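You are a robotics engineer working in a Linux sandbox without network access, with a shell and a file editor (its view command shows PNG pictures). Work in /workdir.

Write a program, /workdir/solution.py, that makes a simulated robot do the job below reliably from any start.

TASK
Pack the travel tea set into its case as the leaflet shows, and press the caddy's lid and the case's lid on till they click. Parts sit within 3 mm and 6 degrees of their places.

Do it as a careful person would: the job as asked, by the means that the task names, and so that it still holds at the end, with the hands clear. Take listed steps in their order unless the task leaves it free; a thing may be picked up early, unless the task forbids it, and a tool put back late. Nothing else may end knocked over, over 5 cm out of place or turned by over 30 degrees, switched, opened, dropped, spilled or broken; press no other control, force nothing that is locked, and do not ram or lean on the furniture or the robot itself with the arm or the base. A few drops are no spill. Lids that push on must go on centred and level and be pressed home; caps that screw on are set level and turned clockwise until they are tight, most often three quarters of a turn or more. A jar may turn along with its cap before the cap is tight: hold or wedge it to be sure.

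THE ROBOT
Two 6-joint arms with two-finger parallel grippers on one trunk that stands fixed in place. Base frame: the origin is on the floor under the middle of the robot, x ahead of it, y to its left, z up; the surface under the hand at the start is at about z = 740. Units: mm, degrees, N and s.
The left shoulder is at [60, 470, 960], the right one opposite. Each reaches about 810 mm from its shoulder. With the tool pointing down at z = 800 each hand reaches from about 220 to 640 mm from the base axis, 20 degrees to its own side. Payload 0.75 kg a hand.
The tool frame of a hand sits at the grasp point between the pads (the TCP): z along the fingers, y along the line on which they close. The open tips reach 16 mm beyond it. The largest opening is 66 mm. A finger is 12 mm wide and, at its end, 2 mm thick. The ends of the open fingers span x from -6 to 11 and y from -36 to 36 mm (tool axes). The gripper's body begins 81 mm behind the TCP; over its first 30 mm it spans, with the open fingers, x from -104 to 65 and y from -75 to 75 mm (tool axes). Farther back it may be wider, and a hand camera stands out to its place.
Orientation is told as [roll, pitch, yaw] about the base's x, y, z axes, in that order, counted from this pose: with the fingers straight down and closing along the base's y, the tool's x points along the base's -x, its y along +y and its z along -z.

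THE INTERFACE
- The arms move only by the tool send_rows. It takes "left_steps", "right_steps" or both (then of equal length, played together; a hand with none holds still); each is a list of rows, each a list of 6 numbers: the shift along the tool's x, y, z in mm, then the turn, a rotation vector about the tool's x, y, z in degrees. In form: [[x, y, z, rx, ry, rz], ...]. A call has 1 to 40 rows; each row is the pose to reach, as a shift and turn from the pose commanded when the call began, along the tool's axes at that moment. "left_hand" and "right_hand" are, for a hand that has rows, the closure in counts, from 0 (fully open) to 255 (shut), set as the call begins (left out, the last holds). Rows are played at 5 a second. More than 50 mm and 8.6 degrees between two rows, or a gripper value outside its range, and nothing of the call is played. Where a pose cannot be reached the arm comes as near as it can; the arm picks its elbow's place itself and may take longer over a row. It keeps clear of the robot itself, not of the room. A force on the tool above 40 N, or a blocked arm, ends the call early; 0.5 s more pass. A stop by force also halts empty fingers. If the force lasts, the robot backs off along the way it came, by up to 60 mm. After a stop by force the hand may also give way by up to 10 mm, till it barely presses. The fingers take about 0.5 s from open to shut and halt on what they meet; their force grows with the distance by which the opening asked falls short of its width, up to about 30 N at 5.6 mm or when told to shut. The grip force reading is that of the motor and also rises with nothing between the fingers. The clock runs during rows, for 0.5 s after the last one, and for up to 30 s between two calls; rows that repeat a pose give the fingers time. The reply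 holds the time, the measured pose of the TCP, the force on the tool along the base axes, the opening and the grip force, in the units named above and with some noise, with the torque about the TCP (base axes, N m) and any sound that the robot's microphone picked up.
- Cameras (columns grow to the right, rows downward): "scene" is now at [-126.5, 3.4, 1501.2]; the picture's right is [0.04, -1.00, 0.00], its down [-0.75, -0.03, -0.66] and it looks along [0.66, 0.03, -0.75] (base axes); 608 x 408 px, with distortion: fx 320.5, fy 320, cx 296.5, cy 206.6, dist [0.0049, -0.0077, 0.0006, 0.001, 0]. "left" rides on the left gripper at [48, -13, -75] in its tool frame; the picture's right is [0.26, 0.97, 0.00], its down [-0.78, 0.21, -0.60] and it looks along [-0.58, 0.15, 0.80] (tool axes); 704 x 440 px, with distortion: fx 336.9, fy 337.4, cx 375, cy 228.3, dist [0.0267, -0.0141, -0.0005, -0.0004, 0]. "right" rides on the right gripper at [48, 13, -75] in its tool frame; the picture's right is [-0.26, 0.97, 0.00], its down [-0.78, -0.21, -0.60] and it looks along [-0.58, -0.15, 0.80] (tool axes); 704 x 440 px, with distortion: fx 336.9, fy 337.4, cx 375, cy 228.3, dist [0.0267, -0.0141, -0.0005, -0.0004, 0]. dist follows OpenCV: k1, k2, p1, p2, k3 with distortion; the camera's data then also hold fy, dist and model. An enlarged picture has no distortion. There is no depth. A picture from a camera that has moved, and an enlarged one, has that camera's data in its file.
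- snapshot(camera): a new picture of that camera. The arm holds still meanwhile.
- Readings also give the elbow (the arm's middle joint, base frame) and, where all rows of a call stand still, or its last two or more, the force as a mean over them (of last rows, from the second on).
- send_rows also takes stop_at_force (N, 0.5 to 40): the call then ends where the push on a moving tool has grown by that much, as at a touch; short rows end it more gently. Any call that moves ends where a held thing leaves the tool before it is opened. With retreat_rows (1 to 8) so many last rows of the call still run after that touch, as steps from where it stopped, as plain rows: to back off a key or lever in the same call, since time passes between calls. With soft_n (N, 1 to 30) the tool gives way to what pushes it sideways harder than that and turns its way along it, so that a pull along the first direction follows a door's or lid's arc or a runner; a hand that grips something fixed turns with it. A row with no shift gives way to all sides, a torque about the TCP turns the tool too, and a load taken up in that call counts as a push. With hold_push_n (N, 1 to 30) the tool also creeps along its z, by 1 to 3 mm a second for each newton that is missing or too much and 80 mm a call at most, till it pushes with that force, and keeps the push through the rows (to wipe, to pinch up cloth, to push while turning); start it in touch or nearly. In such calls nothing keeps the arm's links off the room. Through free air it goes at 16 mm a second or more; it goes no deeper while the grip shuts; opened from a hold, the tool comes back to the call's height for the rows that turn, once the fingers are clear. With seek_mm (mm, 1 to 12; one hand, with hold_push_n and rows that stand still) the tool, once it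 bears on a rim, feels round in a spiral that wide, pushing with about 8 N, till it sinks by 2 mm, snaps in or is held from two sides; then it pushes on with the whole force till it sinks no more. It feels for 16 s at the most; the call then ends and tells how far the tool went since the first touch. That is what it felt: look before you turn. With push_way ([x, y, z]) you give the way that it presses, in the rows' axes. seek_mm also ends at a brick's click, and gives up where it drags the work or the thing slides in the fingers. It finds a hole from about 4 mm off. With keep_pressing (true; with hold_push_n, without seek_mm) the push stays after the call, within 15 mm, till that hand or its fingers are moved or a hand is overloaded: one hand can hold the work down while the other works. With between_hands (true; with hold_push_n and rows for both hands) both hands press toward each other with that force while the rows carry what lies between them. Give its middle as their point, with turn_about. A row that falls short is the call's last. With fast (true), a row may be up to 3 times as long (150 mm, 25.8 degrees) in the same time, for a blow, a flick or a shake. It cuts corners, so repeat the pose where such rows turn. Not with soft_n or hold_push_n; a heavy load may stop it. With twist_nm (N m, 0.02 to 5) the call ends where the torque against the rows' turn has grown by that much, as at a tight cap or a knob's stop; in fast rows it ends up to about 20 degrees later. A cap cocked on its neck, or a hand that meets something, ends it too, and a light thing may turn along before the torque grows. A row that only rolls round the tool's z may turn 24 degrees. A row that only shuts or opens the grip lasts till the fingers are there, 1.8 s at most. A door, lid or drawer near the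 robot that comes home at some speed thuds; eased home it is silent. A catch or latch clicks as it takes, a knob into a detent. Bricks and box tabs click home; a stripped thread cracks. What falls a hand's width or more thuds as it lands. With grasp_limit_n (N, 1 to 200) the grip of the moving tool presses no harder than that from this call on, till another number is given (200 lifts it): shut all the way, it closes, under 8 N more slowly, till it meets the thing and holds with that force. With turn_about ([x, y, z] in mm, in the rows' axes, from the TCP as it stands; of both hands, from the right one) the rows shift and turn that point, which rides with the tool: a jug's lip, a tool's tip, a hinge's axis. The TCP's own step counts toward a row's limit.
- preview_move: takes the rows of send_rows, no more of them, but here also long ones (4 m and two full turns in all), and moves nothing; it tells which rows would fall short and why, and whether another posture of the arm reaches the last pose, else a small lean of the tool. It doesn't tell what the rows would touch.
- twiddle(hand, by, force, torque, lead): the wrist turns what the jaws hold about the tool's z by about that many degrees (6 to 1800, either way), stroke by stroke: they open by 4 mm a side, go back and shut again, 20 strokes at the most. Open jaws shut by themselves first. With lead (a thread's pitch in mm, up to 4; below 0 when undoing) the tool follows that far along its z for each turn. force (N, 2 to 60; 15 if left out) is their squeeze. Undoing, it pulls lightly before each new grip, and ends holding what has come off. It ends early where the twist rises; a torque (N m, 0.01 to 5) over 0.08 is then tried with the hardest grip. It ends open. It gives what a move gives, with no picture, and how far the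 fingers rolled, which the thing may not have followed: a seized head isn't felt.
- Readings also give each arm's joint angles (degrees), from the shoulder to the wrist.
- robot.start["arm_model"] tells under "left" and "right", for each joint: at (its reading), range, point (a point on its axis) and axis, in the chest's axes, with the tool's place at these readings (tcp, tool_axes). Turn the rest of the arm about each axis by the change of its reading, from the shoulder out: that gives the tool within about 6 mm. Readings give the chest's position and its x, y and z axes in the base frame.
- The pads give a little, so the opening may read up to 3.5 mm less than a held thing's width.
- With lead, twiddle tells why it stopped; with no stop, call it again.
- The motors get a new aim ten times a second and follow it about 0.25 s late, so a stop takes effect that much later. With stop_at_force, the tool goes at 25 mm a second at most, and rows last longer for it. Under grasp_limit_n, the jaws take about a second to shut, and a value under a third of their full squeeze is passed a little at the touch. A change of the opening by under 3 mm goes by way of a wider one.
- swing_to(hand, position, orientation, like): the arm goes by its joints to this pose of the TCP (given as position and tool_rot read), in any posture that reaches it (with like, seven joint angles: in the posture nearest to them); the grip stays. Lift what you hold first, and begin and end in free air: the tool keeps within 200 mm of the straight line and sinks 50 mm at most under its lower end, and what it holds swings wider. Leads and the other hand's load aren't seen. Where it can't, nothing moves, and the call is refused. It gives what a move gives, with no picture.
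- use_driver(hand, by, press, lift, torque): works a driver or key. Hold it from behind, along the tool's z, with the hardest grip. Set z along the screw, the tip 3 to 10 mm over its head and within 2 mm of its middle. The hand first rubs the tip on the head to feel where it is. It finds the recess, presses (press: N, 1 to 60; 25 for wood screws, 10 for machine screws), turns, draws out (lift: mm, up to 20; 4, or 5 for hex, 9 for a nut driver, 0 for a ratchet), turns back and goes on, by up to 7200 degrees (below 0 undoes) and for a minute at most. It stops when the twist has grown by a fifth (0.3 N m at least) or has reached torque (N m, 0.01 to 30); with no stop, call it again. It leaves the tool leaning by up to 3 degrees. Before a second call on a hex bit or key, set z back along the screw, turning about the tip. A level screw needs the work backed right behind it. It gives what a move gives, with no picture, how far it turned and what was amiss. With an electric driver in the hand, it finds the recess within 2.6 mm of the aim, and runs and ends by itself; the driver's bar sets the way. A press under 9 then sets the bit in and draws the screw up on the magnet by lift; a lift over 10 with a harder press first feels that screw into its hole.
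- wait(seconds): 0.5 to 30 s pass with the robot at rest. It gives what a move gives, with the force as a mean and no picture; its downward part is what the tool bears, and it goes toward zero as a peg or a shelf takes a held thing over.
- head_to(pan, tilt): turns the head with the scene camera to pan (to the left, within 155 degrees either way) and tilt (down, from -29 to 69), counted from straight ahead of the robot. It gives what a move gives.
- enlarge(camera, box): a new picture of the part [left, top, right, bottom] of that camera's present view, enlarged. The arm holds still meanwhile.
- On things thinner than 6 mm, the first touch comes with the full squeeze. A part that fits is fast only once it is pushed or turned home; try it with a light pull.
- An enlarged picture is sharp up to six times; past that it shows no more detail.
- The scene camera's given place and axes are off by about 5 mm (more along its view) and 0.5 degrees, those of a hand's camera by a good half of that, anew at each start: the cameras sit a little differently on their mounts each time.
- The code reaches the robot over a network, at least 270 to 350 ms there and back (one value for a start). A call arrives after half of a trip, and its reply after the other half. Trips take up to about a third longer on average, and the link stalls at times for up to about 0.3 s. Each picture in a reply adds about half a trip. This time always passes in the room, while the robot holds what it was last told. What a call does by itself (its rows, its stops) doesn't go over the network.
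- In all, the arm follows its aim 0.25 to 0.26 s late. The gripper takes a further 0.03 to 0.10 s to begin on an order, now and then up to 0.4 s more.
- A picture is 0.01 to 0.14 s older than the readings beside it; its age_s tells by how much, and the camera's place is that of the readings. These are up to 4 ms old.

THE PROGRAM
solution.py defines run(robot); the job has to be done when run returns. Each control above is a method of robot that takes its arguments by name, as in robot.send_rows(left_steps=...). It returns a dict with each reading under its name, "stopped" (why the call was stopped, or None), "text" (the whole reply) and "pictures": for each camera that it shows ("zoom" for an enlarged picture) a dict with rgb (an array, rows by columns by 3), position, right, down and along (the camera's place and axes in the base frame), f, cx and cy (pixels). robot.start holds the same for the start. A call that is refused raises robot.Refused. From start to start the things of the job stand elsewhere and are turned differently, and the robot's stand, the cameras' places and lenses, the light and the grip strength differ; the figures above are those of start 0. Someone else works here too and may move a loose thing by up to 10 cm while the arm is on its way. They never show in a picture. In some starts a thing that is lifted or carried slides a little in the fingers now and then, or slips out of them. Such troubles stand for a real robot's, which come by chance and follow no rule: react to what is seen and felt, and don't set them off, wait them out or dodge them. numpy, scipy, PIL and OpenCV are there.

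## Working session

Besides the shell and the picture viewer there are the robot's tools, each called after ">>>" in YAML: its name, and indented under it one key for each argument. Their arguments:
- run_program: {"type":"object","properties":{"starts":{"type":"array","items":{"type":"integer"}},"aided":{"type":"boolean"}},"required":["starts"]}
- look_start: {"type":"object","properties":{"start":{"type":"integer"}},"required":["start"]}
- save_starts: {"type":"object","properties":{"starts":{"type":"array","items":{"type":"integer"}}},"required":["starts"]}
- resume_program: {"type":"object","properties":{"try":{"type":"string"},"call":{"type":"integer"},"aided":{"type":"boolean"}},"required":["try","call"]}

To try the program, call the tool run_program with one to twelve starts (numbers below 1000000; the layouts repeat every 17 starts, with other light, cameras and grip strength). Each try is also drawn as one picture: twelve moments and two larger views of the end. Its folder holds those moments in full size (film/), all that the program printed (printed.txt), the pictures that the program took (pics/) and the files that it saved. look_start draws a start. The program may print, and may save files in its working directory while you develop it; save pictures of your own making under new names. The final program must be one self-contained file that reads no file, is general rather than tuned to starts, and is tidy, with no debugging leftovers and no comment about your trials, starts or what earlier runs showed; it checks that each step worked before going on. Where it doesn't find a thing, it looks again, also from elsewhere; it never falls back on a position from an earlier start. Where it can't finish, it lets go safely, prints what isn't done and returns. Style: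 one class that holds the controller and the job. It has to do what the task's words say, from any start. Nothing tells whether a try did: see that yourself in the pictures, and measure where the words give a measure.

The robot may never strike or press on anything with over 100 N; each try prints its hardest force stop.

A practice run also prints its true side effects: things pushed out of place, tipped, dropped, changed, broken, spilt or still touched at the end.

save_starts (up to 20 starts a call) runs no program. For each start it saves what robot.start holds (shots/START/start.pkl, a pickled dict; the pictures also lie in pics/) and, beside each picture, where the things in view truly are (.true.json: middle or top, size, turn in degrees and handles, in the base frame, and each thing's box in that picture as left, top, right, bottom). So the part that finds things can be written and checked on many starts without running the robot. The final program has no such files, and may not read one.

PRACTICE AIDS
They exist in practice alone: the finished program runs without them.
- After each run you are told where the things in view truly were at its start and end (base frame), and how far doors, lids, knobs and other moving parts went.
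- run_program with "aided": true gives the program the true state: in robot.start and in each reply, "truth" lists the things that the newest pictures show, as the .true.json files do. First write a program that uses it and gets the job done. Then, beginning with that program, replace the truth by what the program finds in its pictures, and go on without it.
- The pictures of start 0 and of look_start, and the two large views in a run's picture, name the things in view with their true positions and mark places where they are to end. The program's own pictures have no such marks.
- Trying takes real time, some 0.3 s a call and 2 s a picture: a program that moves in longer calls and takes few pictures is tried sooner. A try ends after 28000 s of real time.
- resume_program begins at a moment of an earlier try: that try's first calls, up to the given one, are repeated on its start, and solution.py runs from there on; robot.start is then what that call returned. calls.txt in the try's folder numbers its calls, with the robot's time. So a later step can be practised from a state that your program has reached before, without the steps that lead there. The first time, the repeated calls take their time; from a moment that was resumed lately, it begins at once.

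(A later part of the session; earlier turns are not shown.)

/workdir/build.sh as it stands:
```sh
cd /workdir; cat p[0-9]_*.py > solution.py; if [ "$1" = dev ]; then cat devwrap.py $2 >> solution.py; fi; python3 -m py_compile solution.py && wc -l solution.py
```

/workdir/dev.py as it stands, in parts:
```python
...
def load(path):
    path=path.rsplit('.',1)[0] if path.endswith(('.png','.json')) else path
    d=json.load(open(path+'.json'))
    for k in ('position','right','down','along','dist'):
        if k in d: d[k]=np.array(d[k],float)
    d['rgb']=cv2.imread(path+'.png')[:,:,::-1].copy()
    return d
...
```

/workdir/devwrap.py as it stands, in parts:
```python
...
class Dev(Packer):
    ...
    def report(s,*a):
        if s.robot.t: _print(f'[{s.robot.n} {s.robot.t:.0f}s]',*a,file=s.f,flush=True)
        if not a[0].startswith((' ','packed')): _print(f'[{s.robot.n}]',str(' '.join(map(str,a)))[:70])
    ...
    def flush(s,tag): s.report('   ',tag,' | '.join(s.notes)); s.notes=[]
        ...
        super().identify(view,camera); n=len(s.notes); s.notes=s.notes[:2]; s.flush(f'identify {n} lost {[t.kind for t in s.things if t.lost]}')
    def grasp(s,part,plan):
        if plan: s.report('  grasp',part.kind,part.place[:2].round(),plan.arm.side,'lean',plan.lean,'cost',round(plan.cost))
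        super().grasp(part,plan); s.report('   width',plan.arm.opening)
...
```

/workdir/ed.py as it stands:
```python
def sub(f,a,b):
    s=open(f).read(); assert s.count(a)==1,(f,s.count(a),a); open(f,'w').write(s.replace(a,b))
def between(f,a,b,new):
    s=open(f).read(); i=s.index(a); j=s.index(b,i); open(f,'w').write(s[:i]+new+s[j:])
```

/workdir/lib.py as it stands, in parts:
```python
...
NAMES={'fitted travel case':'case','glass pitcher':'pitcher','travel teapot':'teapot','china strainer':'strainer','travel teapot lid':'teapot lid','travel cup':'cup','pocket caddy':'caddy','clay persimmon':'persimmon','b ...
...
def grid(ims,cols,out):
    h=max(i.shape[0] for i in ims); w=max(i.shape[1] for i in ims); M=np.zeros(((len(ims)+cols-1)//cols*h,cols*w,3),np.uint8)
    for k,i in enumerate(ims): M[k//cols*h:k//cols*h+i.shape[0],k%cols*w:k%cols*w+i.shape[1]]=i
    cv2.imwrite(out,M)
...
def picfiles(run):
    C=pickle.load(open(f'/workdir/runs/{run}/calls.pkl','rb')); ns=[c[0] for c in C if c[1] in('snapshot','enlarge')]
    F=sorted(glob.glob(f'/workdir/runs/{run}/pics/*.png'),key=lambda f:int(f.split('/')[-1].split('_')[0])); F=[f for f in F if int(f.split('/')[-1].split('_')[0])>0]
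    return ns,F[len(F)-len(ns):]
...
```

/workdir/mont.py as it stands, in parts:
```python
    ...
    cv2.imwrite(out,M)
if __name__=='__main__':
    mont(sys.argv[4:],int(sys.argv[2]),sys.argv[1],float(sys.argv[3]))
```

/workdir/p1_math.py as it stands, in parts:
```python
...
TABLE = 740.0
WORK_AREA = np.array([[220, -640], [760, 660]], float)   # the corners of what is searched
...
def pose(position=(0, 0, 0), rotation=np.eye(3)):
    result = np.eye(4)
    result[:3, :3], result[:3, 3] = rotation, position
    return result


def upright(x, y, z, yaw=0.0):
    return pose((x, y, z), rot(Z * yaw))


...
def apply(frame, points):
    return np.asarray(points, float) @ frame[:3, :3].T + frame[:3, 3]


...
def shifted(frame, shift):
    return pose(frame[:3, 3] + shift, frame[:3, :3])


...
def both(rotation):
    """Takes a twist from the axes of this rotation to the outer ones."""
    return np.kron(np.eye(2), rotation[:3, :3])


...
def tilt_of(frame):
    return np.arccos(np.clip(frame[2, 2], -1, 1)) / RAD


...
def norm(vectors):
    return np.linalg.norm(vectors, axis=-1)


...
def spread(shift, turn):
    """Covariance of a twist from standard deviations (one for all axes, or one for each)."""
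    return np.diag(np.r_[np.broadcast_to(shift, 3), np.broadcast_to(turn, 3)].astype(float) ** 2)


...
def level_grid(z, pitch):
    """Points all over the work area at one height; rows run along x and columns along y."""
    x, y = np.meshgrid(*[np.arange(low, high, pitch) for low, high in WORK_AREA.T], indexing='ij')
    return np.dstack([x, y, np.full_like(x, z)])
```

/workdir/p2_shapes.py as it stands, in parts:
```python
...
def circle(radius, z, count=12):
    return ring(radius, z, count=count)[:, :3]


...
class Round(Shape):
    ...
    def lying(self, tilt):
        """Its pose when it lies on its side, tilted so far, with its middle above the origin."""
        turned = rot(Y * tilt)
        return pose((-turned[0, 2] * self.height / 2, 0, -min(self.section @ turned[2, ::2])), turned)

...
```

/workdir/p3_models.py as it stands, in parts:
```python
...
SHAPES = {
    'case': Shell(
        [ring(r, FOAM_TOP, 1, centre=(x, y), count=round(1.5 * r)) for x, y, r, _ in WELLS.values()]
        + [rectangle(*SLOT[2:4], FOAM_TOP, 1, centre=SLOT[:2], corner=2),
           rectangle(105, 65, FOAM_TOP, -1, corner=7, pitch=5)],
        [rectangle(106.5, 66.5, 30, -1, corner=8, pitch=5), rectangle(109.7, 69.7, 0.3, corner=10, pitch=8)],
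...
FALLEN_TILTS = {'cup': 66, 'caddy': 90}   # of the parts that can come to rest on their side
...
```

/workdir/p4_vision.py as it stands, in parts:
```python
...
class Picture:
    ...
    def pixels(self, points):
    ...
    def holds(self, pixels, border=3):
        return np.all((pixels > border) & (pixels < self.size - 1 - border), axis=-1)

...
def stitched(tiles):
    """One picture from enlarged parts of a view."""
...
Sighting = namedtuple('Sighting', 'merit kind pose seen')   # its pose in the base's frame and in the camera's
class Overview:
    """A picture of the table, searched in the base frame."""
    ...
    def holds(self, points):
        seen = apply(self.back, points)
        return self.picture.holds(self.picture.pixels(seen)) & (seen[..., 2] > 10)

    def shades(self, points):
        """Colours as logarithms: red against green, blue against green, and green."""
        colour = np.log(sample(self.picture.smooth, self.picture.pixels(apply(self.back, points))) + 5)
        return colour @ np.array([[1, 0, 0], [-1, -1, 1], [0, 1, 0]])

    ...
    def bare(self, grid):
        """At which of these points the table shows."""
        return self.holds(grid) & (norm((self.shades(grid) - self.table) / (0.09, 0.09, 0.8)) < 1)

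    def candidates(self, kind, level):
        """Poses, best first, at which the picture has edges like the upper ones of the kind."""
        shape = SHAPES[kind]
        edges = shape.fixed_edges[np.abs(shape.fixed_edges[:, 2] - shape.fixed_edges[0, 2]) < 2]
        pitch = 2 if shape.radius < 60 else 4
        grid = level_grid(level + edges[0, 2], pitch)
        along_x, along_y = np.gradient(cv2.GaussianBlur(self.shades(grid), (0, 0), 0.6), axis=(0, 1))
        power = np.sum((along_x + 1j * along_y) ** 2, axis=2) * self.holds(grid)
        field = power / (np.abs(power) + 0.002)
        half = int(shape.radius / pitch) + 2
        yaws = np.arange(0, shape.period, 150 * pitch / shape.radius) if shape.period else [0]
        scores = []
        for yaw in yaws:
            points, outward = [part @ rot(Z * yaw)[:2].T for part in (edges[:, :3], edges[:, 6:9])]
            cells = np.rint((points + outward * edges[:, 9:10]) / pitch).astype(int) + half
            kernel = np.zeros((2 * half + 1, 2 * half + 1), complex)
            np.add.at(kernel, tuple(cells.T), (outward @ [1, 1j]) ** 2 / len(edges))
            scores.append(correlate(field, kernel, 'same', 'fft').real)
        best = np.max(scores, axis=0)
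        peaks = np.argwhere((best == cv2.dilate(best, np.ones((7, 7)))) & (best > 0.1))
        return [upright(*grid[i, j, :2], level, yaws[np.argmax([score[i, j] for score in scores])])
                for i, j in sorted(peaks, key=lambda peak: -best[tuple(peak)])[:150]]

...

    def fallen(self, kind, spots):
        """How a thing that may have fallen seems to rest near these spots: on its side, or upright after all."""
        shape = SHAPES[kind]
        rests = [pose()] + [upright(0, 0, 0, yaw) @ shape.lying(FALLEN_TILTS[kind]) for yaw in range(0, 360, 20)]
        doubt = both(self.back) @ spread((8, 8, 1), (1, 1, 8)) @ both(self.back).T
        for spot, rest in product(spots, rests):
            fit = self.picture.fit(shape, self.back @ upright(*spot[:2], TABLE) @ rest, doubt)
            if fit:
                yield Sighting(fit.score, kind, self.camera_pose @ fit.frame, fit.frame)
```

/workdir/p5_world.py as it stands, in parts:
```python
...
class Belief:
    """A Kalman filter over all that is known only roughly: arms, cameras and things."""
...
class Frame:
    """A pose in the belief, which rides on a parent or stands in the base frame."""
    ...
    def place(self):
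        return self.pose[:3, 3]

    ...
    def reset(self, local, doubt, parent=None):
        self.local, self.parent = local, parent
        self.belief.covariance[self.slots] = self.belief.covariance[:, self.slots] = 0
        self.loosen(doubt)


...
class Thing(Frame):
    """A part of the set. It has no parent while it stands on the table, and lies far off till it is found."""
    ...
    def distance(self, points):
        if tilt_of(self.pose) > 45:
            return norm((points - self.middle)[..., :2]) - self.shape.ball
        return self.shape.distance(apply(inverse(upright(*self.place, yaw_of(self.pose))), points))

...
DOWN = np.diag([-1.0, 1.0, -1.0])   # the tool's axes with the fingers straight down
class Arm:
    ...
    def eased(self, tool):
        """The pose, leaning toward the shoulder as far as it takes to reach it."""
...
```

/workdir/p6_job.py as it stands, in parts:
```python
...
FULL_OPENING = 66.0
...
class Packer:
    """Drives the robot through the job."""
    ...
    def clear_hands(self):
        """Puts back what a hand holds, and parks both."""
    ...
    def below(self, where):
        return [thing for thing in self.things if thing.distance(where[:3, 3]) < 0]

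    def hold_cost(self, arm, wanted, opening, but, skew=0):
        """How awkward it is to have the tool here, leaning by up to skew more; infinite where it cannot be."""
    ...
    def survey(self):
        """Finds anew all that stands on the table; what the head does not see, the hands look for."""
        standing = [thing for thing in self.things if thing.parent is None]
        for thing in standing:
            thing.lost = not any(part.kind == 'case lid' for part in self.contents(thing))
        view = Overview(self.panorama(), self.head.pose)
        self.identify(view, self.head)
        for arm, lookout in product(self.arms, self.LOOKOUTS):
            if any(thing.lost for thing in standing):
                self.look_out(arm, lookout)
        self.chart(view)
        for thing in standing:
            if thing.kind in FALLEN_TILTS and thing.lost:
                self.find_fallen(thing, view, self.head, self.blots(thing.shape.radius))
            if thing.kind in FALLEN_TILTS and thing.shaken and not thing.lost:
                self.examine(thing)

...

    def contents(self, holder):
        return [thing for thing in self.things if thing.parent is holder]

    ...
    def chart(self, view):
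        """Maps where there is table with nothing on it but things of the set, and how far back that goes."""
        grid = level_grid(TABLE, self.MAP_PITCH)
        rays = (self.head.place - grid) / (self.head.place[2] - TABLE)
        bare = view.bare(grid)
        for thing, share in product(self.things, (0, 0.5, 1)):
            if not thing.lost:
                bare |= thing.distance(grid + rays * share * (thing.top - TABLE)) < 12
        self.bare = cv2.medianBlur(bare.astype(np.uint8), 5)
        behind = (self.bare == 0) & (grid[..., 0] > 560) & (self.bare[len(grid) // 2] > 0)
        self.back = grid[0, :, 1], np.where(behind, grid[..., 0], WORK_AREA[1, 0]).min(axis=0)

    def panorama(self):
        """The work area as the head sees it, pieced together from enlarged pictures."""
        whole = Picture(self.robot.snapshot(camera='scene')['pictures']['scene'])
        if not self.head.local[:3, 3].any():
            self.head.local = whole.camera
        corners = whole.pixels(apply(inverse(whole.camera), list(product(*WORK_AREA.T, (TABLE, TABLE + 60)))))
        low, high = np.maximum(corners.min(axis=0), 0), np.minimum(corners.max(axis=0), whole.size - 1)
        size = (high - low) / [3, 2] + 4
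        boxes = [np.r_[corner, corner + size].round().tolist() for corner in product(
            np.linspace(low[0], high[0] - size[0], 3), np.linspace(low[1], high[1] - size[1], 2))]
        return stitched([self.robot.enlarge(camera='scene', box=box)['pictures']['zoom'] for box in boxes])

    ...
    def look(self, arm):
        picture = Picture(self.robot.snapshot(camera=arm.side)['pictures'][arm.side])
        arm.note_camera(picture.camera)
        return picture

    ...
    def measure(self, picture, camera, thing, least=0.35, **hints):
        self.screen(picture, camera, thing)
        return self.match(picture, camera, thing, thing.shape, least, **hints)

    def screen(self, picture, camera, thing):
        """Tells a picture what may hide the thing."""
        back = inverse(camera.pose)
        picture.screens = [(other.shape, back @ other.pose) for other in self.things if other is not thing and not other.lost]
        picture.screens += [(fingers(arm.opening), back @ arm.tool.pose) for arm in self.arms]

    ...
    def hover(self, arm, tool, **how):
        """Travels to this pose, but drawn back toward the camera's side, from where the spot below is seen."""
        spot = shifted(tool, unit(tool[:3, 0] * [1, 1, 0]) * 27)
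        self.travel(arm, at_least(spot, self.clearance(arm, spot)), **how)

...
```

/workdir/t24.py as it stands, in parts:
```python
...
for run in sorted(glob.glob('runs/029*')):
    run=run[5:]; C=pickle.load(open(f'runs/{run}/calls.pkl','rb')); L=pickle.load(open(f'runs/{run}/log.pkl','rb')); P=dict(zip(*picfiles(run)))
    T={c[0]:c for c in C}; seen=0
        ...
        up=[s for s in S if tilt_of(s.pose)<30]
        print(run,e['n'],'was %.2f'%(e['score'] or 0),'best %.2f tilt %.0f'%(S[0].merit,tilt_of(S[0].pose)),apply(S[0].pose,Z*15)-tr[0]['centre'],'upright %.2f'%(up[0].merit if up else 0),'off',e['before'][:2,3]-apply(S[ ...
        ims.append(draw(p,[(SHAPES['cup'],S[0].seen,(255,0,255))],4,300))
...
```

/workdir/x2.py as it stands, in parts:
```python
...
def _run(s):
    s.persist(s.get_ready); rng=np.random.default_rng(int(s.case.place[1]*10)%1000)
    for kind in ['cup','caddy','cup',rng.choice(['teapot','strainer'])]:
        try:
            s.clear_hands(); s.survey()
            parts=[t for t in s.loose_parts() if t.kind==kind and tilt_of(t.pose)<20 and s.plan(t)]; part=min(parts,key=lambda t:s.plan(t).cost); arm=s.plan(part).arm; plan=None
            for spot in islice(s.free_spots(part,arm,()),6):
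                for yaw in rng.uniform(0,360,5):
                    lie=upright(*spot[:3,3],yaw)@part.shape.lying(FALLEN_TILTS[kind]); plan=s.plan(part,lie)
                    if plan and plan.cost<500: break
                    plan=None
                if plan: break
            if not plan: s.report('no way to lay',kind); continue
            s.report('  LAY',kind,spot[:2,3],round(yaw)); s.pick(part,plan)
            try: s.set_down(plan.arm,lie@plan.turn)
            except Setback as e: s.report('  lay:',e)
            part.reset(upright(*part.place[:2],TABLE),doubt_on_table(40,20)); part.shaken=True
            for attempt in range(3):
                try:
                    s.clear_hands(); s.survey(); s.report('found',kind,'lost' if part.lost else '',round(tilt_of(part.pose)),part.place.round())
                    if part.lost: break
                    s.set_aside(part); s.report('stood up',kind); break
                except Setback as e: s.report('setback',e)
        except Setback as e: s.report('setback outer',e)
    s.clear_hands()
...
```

```bash
cd /workdir && cat lg.sh; bash lg.sh 037_start230 40 90 170
```

```text
awk -v a=$2 -v b=$3 '{n=substr($1,2)+0; if(n>=a&&n<=b)print}' /workdir/runs/$1/log.txt | cut -c1-${4:-170}
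[40 77s]    width 50.4
[42 79s]     see cup 0.46/78 [ 8.7 -0.5 -0.5] t1/0
[44 85s]     see cup 0.54/78 [ 6.8 -0.5 -1.4] t66/65
[48 92s]   lower 10.0 [-0.3  0.5 -0.4  0.2 -0.2 -0.3]
[49 94s]   lower -0.5 [-0.8  0.6 -0.7  0.3  0.  -0.1]
[53 98s]     see cup 0.73/90 [ 7.1 -2.1 1.4] t66/66
[62 105s]     identify 15 lost ['cup'] case 0.82/372 [ 5.1 -1.1 0.1] t0/0 | strainer 0.80/150 [ 4.7 -1.2 0.1] t0/0
[64 114s]     identify 4 lost ['cup'] cup 0.79/90 [ 5.4 -0.2 0. ] t0/0 | cup 0.72/34 [ 5.9 -0.6 -0.1] t0/0
[66 121s]     identify 7 lost ['cup'] cup 0.77/90 [ 5.9 -0.6 -0.1] t0/0 | cup 0.74/90 [ 4.9 -0.8 0. ] t0/0
[68 127s]     identify 2 lost ['cup'] cup 0.72/90 [ 5.4 0.9 -0. ] t0/0 | persimmon 0.72/53 [ 4.6 -0.4 0. ] t0/0
[70 135s]     identify 5 lost ['cup'] cup 0.73/90 [ 5.6 -0.2 -0.1] t0/0 | cup 0.73/90 [ 4.6 -0.4 0. ] t0/0
[72 142s]     identify 3 lost ['cup'] cup 0.84/56 [5. 0.2 0.1] t0/0 | cup 0.78/90 [ 5.1 1.3 -0. ] t0/0
[74 148s]     identify 6 lost ['cup'] case 0.75/54 [ 5. -0.8 0.1] t0/0 | cup 0.84/35 [ 5.5 -0.3 -0.1] t0/0
[78 160s]     identify 2 lost ['cup'] strainer 0.76/146 [ 4.9 -1.  0.1] t0/0 | pitcher 0.72/57 [ 5.3 -0.6 0.4] t0/0
[80 167s]     identify 4 lost ['cup'] pitcher 0.66/134 [ 5.3 -0.7 0.3] t0/0 | strainer 0.71/44 [ 5. -0.9 0.1] t0/0
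[82 175s]     identify 0 lost ['cup'] 
[84 182s]     identify 1 lost ['cup'] pitcher 0.65/108 [ 5.2 -0.7 0.3] t0/0
[86 191s]     identify 1 lost ['cup'] strainer 0.77/34 [ 4.4 -1.1 0.1] t0/0
[88 198s]     identify 1 lost ['cup'] case 0.83/201 [ 4.2 -1.3 0.1] t0/0
[88 198s] found cup lost 0 [595. 333. 740.]
```

```bash
cd /workdir && cat > t26.py <<'EOF'
from lib import *
import sys
def tiles(run,n):
    P=dict(zip(*picfiles(run))); out=[]
    for k in range(n+1,n+7):
        d=json.load(open(P[k][:-4]+'.json')); d['rgb']=cv2.imread(P[k])[:,:,::-1].copy(); out.append(d)
    return stitched(out)
cases=[('226',91),('226',220),('227',122),('227',215),('228',55),('228',122),('228',212),('229',55),('229',154),('229',285),('230',56),('230',154),('230',276),('231',56),('231',150),('231',340)]
if __name__=='__main__':
  ims=[]
  for r,n in cases:
    run='037_start'+r; C={c[0]:c for c in pickle.load(open(f'runs/{run}/calls.pkl','rb'))}; L=[e for e in pickle.load(open(f'runs/{run}/log.pkl','rb')) if e['n']==n+6]
    cam=L[-1]['cam']; P=tiles(run,n); v=Overview(P,cam)
    t=[t for t in C[n][3]['truth'] if t['tilt']>20][-1] if (r,n)!=('231',340) else [t for t in C[n][3]['truth'] if t['tilt']>20 and abs(t['centre'][0]-411)<3][0]
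    g=level_grid(TABLE,5); bare=cv2.medianBlur(v.bare(g).astype(np.uint8),5)
    px=P.pixels(apply(v.back,np.array([t['centre']])))[0].astype(int)
    im=P.rgb[max(px[1]-90,0):px[1]+90,max(px[0]-90,0):px[0]+90,::-1].copy()
    for q in P.pixels(apply(v.back,g[bare==0])): cv2.circle(im,tuple(int(a) for a in q-np.maximum(px-90,0)),1,(0,0,255),-1)
    t0=time.time(); S=sorted(v.fallen(NAMES[t['name']],[t['centre']]),key=lambda s:-s.merit)
    print(r,n,t['name'],'%.2f tilt %.0f'%(S[0].merit,tilt_of(S[0].pose)),'%.1fs'%(time.time()-t0))
    cv2.putText(im,f'{r} {n}',(3,14),0,.5,(0,255,255)); ims.append(im)
  grid(ims,6,'v/a.png')
EOF
OMP_NUM_THREADS=1 python3 t26.py
```

```text
226 91 pocket caddy 0.62 tilt 89 0.9s
226 220 travel cup 0.64 tilt 66 0.6s
227 122 pocket caddy 0.73 tilt 89 0.9s
227 215 travel cup 0.75 tilt 66 0.6s
228 55 travel cup 0.81 tilt 66 0.6s
228 122 pocket caddy 0.58 tilt 90 1.0s
228 212 travel cup 0.56 tilt 66 0.6s
229 55 travel cup 0.62 tilt 66 0.6s
229 154 pocket caddy 0.68 tilt 91 1.0s
229 285 pocket caddy 0.68 tilt 91 0.8s
230 56 travel cup 0.70 tilt 66 0.5s
230 154 pocket caddy 0.70 tilt 91 0.7s
230 276 travel cup 0.55 tilt 66 0.6s
231 56 travel cup 0.69 tilt 67 0.4s
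231 150 pocket caddy 0.75 tilt 91 0.7s
231 340 travel cup 0.63 tilt 67 0.4s
```

View /workdir/v/a.png

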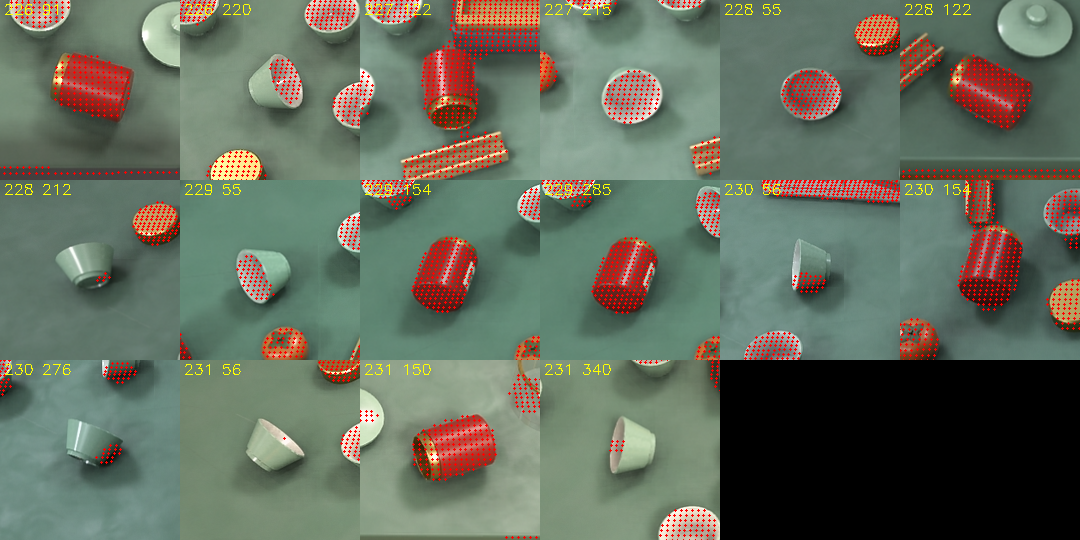

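```bash
cd /workdir && grep -n "def level_grid" -A6 p1_math.py && cat > t27.py <<'EOF'
from t26 import *
ims=[]
for r,n in cases:
    run='037_start'+r; C={c[0]:c for c in pickle.load(open(f'runs/{run}/calls.pkl','rb'))}; L=[e for e in pickle.load(open(f'runs/{run}/log.pkl','rb')) if e['n']==n+6]
    cam=L[-1]['cam']; P=tiles(run,n); v=Overview(P,cam); eye=cam[:3,3]
    for t in [t for t in C[n][3]['truth'] if t['tilt']>20]:
        kind=NAMES[t['name']]; B=Belief(); known=[]
        for u in C[n][3]['truth']:
            if u['name'] in NAMES and u['tilt']<20:
                o=Thing(B,NAMES[u['name']]); o.reset(upright(*u['centre'][:2],TABLE,u['yaw']),spread(1,1)); known.append(o)
        off=np.median([min((apply(w,Z*0)[:2]-o.place[:2] for o in known if o.kind==k),key=norm) for k,w in L[-1]['screens'] if any(o.kind==k for o in known)],axis=0)
        for o in known: o.local=shifted(o.local,[*off,0])
        t0=time.time()
        level=TABLE+20; pitch=2.5; g=level_grid(level,pitch)
        ax,ay=np.gradient(cv2.GaussianBlur(v.shades(g),(0,0),0.6),axis=(0,1)); power=np.sum((ax+1j*ay)**2,axis=2)*v.holds(g); field=np.abs(power)/(np.abs(power)+0.002)
        rays=(eye-g)/(eye[2]-level); free=np.ones(g.shape[:2],bool)
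        for o,share in product(known,(0,.5,1)): free&=o.distance(g+rays*(TABLE+share*(o.top-TABLE)-level))>8
        e=cv2.GaussianBlur(field*free,(0,0),16/pitch)
        peaks=g[(e==cv2.dilate(e,np.ones((9,9))))&(e>0.1)]; val=e[(e==cv2.dilate(e,np.ones((9,9))))&(e>0.1)]
        d=norm(peaks[:,:2]-t['centre'][:2]-off); i=d.argmin()
        print(r,n,kind,len(peaks),'nearest %.0f val %.2f rank %d'%(d[i],val[i],(val>val[i]).sum()),'n within 200:',(d<200).sum(),'%.1fs'%(time.time()-t0))
    im=cv2.cvtColor((np.clip(field*free,0,1)*255).astype(np.uint8),cv2.COLOR_GRAY2BGR)
    for p in peaks: cv2.circle(im,tuple(int(a) for a in ((p[:2]-WORK_AREA[0])/pitch)[::-1]),3,(0,0,255),-1)
    ims.append(im[::-1,::-1])
grid(ims[6:16:1],2,'v/a.png')
EOF
OMP_NUM_THREADS=1 python3 t27.py
```

```text
107:def level_grid(z, pitch):
108-    """Points all over the work area at one height; rows run along x and columns along y."""
109-    x, y = np.meshgrid(*[np.arange(low, high, pitch) for low, high in WORK_AREA.T], indexing='ij')
110-    return np.dstack([x, y, np.full_like(x, z)])
226 91 caddy 52 nearest 7 val 0.79 rank 1 n within 200: 7 0.4s
226 220 cup 54 nearest 23 val 0.60 rank 9 n within 200: 8 0.4s
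227 122 caddy 58 nearest 7 val 0.81 rank 0 n within 200: 10 0.4s
227 215 cup 60 nearest 29 val 0.55 rank 12 n within 200: 9 0.4s
228 55 cup 54 nearest 31 val 0.64 rank 5 n within 200: 6 0.4s
228 122 caddy 52 nearest 10 val 0.81 rank 0 n within 200: 6 0.4s
228 212 cup 53 nearest 17 val 0.70 rank 3 n within 200: 4 0.4s
229 55 cup 56 nearest 23 val 0.63 rank 4 n within 200: 7 0.3s
229 154 caddy 53 nearest 9 val 0.79 rank 0 n within 200: 6 0.3s
229 285 cup 56 nearest 26 val 0.64 rank 4 n within 200: 10 0.3s
229 285 caddy 56 nearest 7 val 0.79 rank 0 n within 200: 7 0.3s
230 56 cup 59 nearest 26 val 0.70 rank 4 n within 200: 8 0.3s
230 154 cup 60 nearest 26 val 0.70 rank 5 n within 200: 7 0.3s
230 154 caddy 60 nearest 5 val 0.82 rank 0 n within 200: 11 0.3s
230 276 cup 59 nearest 26 val 0.70 rank 5 n within 200: 9 0.3s
230 276 cup 59 nearest 19 val 0.73 rank 3 n within 200: 8 0.3s
231 56 cup 51 nearest 24 val 0.60 rank 9 n within 200: 4 0.4s
231 150 cup 52 nearest 24 val 0.61 rank 8 n within 200: 4 0.3s
231 150 caddy 52 nearest 10 val 0.86 rank 0 n within 200: 10 0.3s
231 340 cup 50 nearest 22 val 0.58 rank 12 n within 200: 11 0.2s
231 340 cup 50 nearest 24 val 0.61 rank 9 n within 200: 3 0.3s
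231 340 caddy 50 nearest 9 val 0.86 rank 0 n within 200: 9 0.2s
```

View /workdir/v/a.png

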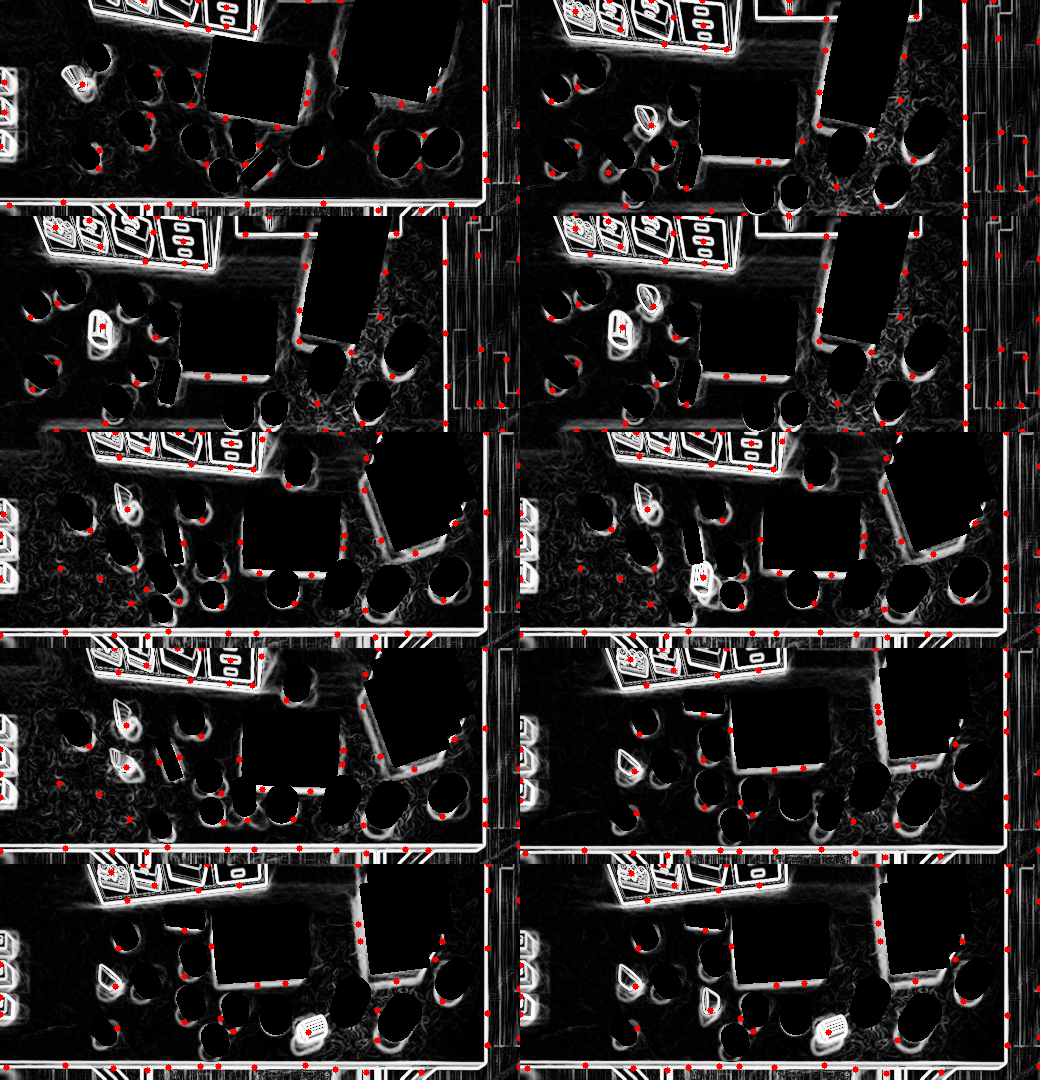

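```bash
cd /workdir && bash lg.sh 037_start231 184 192 400; python3 - <<'EOF'
import pickle,numpy as np
C=pickle.load(open('/workdir/runs/037_start231/calls.pkl','rb'))
for c in C[184:190]:
    r=c[3]; print(c[0],c[1],{k:(len(v) if hasattr(v,'__len__') else v) for k,v in c[2].items()},r.get('left_position'),r.get('left_tool_rot'),r.get('left_joint angles'),r.get('right_position'))
EOF
```

```text
[186 490s] found caddy  89 [ 354. -148.  761.]
[186 490s]   grasp caddy [ 354. -148.] left lean 50 cost 273
[189 504s]   SHORT row 17 (row 17: joint 6 at its end (1 is at the shoulder); short by 31.0 mm and 7.0 degrees)
[189 504s] setback the left arm fell short
185 send_rows {'right_steps': 19, 'right_hand': 0} [340.0, 450.1, 1066.4] [0.1, 0.8, 0.2] [4.2, -14.3, 0.0, 104.2, -0.1, 91.0, 4.3] [341.0, -125.7, 844.0]
186 snapshot {'camera': 5} None None None None
187 send_rows {'right_steps': 21, 'right_hand': 0} [340.0, 450.1, 1066.4] [0.1, 0.8, 0.2] [4.2, -14.3, 0.0, 104.2, -0.1, 91.0, 4.3] [341.7, -447.1, 1083.9]
188 swing_to {'hand': 5, 'position': 3, 'orientation': 3} [340.0, 450.1, 1066.4] [0.1, 0.8, 0.2] [4.2, -14.3, 0.0, 104.2, -0.1, 91.0, 4.3] [340.7, -448.8, 1066.8]
189 send_rows {'left_steps': 21, 'left_hand': 0} [322.1, 14.1, 854.5] [-18.8, 29.2, 92.6] [62.2, 24.9, 0.0, 103.8, -17.6, 18.2, 174.8] [339.9, -449.2, 1065.6]
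190 send_rows {'left_steps': 18, 'left_hand': 0} [338.7, 446.1, 1081.7] [-4.3, 0.9, 1.9] [1.8, -14.6, 0.0, 101.6, 4.4, 93.6, 4.0] [339.7, -449.4, 1065.2]
```

```bash
cd /workdir && grep -n "def circle" -A4 p2_shapes.py p1_math.py; cat > e_.py <<'EOF'
from ed import *
f='p6_job.py'
between(f,"        for thing in standing:\n            if thing.kind in FALLEN_TILTS and thing.lost:","    def contents(self, holder):",'''        for part in (thing for thing in standing if thing.kind in FALLEN_TILTS):
            if part.shaken and not part.lost:
                self.examine(part, part.middle)
            for spot in self.stray_spots(view, part) if part.lost else ():
                if self.examine(part, spot):
                    break

    def stray_spots(self, view, part):
        """Where a lost part may lie: at edges that the head sees in the midst of the table, and that nothing accounts for."""
        grid = level_grid(TABLE, self.MAP_PITCH)
        edges = cv2.GaussianBlur(np.abs(view.edge_field(grid)) * ~self.covered(grid), (0, 0), 3)
        edges *= cv2.blur(self.bare * 1.0, (25, 25))
        peaks = grid[(edges == cv2.dilate(edges, np.ones((9, 9)))) & (edges > 0.35)]
        peaks += (self.head.place - peaks) * part.shape.radius / (self.head.place[2] - TABLE)
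        return sorted(peaks, key=lambda peak: norm(peak - part.place))[:4]

    def examine(self, part, spot):
        """Looks from close by whether a part stands or lies about this spot; from afar the two are much alike."""
        tool = pose((*spot[:2], TABLE + 100), DOWN)
        costs = [self.hold_cost(arm, tool, FULL_OPENING, self.things, skew=35) for arm in self.arms]
        if min(costs) == np.inf:
            return False
        arm = self.arms[np.argmin(costs)]
        self.hover(arm, arm.eased(tool))
        view = Overview(self.look(arm), arm.camera.pose)
        self.screen(view.picture, arm.camera, part)
        for merit, _, where, seen in sorted(view.rests(part.kind, spot), key=lambda sighting: -sighting.merit):
            if merit > 0.5 and self.below(where @ pose(Z * part.shape.height / 2)) in ([], [part]):
                part.reset(where, spread((40, 40, 1), (2, 2, 20)))
                part.lost = not self.measure(view.picture, arm.camera, part, start=seen)
                return not part.lost
        return False

''')
between(f,"        rays = (self.head.place - grid) / (self.head.place[2] - TABLE)\n        bare = view.bare(grid)","        behind = (self.bare == 0)",'''        self.bare = cv2.medianBlur((view.bare(grid) | self.covered(grid)).astype(np.uint8), 5)
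''')
sub(f,'''    def panorama(self):''','''    def covered(self, grid):
        """Which of these points on the table are hidden from the head by things of the set."""
        rays = (self.head.place - grid) / (self.head.place[2] - TABLE)
        return np.any([thing.distance(grid + rays * share * (thing.top - TABLE)) < 12
                       for thing, share in product(self.things, (0, 0.5, 1)) if not thing.lost], axis=0)

    def panorama(self):''')
f='p4_vision.py'
sub(f,'''        along_x, along_y = np.gradient(cv2.GaussianBlur(self.shades(grid), (0, 0), 0.6), axis=(0, 1))
        power = np.sum((along_x + 1j * along_y) ** 2, axis=2) * self.holds(grid)
        field = power / (np.abs(power) + 0.002)
''','''        field = self.edge_field(grid)
''')
sub(f,'''    def candidates(self, kind, level):''','''    def edge_field(self, grid):
        """The edges at these points, as complex numbers: their strength, up to 1, and twice their direction."""
        along_x, along_y = np.gradient(cv2.GaussianBlur(self.shades(grid), (0, 0), 0.6), axis=(0, 1))
        power = np.sum((along_x + 1j * along_y) ** 2, axis=2) * self.holds(grid)
        return power / (np.abs(power) + 0.002)

    def candidates(self, kind, level):''')
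s=open(f).read(); i=s.index("    def fallen(self, kind, spots):")
open(f,'w').write(s[:i]+'''    def rests(self, kind, spot):
        """How a thing that may have fallen seems to rest about this spot: on its side, or upright after all."""
        shape = SHAPES[kind]
        ways = [pose()] + [upright(0, 0, 0, yaw) @ shape.lying(FALLEN_TILTS[kind]) for yaw in range(0, 360, 20)]
        doubt = both(self.back) @ spread((8, 8, 1), (1, 1, 8)) @ both(self.back).T
        for place, way in product([spot, *spot + circle(20, 0, 6)], ways):
            fit = self.picture.fit(shape, self.back @ upright(*place[:2], TABLE) @ way, doubt)
            if fit:
                yield Sighting(fit.score, kind, self.camera_pose @ fit.frame, fit.frame)
''')
sub('x2.py',"['cup','caddy','cup',rng.choice(['teapot','strainer'])]","['cup','caddy','cup']")
sub('x2.py',"                    s.clear_hands(); s.survey(); s.report('found'","                    s.roll=s.ROLLS[attempt+1]; s.clear_hands(); s.survey(); s.report('found'")
sub('devwrap.py',"    def grasp(s,part,plan):","""    def examine(s,part,spot):
        s.notes=[]; ok=super().examine(part,spot); s.flush(f'examine {part.kind} {spot[:2].round()} {ok}'); return ok
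    def grasp(s,part,plan):""")
EOF
python3 e_.py && cat > t27.py <<'EOF'
from t26 import *
for r,n in cases:
    run='037_start'+r; C={c[0]:c for c in pickle.load(open(f'runs/{run}/calls.pkl','rb'))}; L=[e for e in pickle.load(open(f'runs/{run}/log.pkl','rb')) if e['n']==n+6]
    cam=L[-1]['cam']; P=tiles(run,n); v=Overview(P,cam); eye=cam[:3,3]
    B=Belief(); known=[]
    for u in C[n][3]['truth']:
        if u['name'] in NAMES and u['tilt']<20:
            o=Thing(B,NAMES[u['name']]); o.reset(upright(*u['centre'][:2],TABLE,u['yaw']),spread(1,1)); o.lost=False; known.append(o)
    off=np.median([min((apply(w,Z*0)[:2]-o.place[:2] for o in known if o.kind==k),key=norm) for k,w in L[-1]['screens'] if any(o.kind==k for o in known)],axis=0)
    for o in known: o.local=shifted(o.local,[*off,0])
    s=Packer.__new__(Packer); s.things=known; s.head=Frame(B,cam,spread(1,1)); s.chart(v)
    for t in [t for t in C[n][3]['truth'] if t['tilt']>20]:
        o=Thing(B,NAMES[t['name']]); o.reset(upright(*t['centre'][:2]+off,TABLE),spread(1,1))
        print(r,n,o.kind,[round(norm((p-o.place)[:2])) for p in s.stray_spots(v,o)])
EOF
OMP_NUM_THREADS=1 python3 t27.py
```

```text
p2_shapes.py:19:def circle(radius, z, count=12):
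p2_shapes.py-20-    return ring(radius, z, count=count)[:, :3]
p2_shapes.py-21-
p2_shapes.py-22-
p2_shapes.py-23-def line(start, end, outward, step=0, rounding=0.0, pitch=4.0):
226 91 caddy [16, 76, 114, 116]
226 220 cup [31, 183, 184, 247]
227 122 caddy [11, 157, 227, 253]
227 215 cup [36, 164, 197, 205]
228 55 cup [42, 169, 184, 196]
228 122 caddy [11, 133, 147, 180]
228 212 cup [21, 167, 185, 188]
229 55 cup [24, 164, 175, 182]
229 154 caddy [4, 46, 136, 163]
229 285 cup [33, 87, 106, 112]
229 285 caddy [4, 46, 102, 115]
230 56 cup [31, 96, 104, 113]
230 154 cup [31, 94, 104, 113]
230 154 caddy [10, 40, 111, 120]
230 276 cup [36, 92, 102, 115]
230 276 cup [26, 81, 83, 201]
231 56 cup [28, 181, 216, 222]
231 150 cup [32, 184, 220, 245]
231 150 caddy [19, 106, 128, 164]
231 340 cup [27, 160, 168, 190]
231 340 cup [31, 184, 220, 225]
231 340 caddy [19, 106, 128, 164]
```

```bash
cd /workdir && sed -i 's/circle(20, 0, 6)\], ways/circle(24, 0, 7)], ways/' p4_vision.py && bash build.sh dev x2.py
```

```text
1825 solution.py
```

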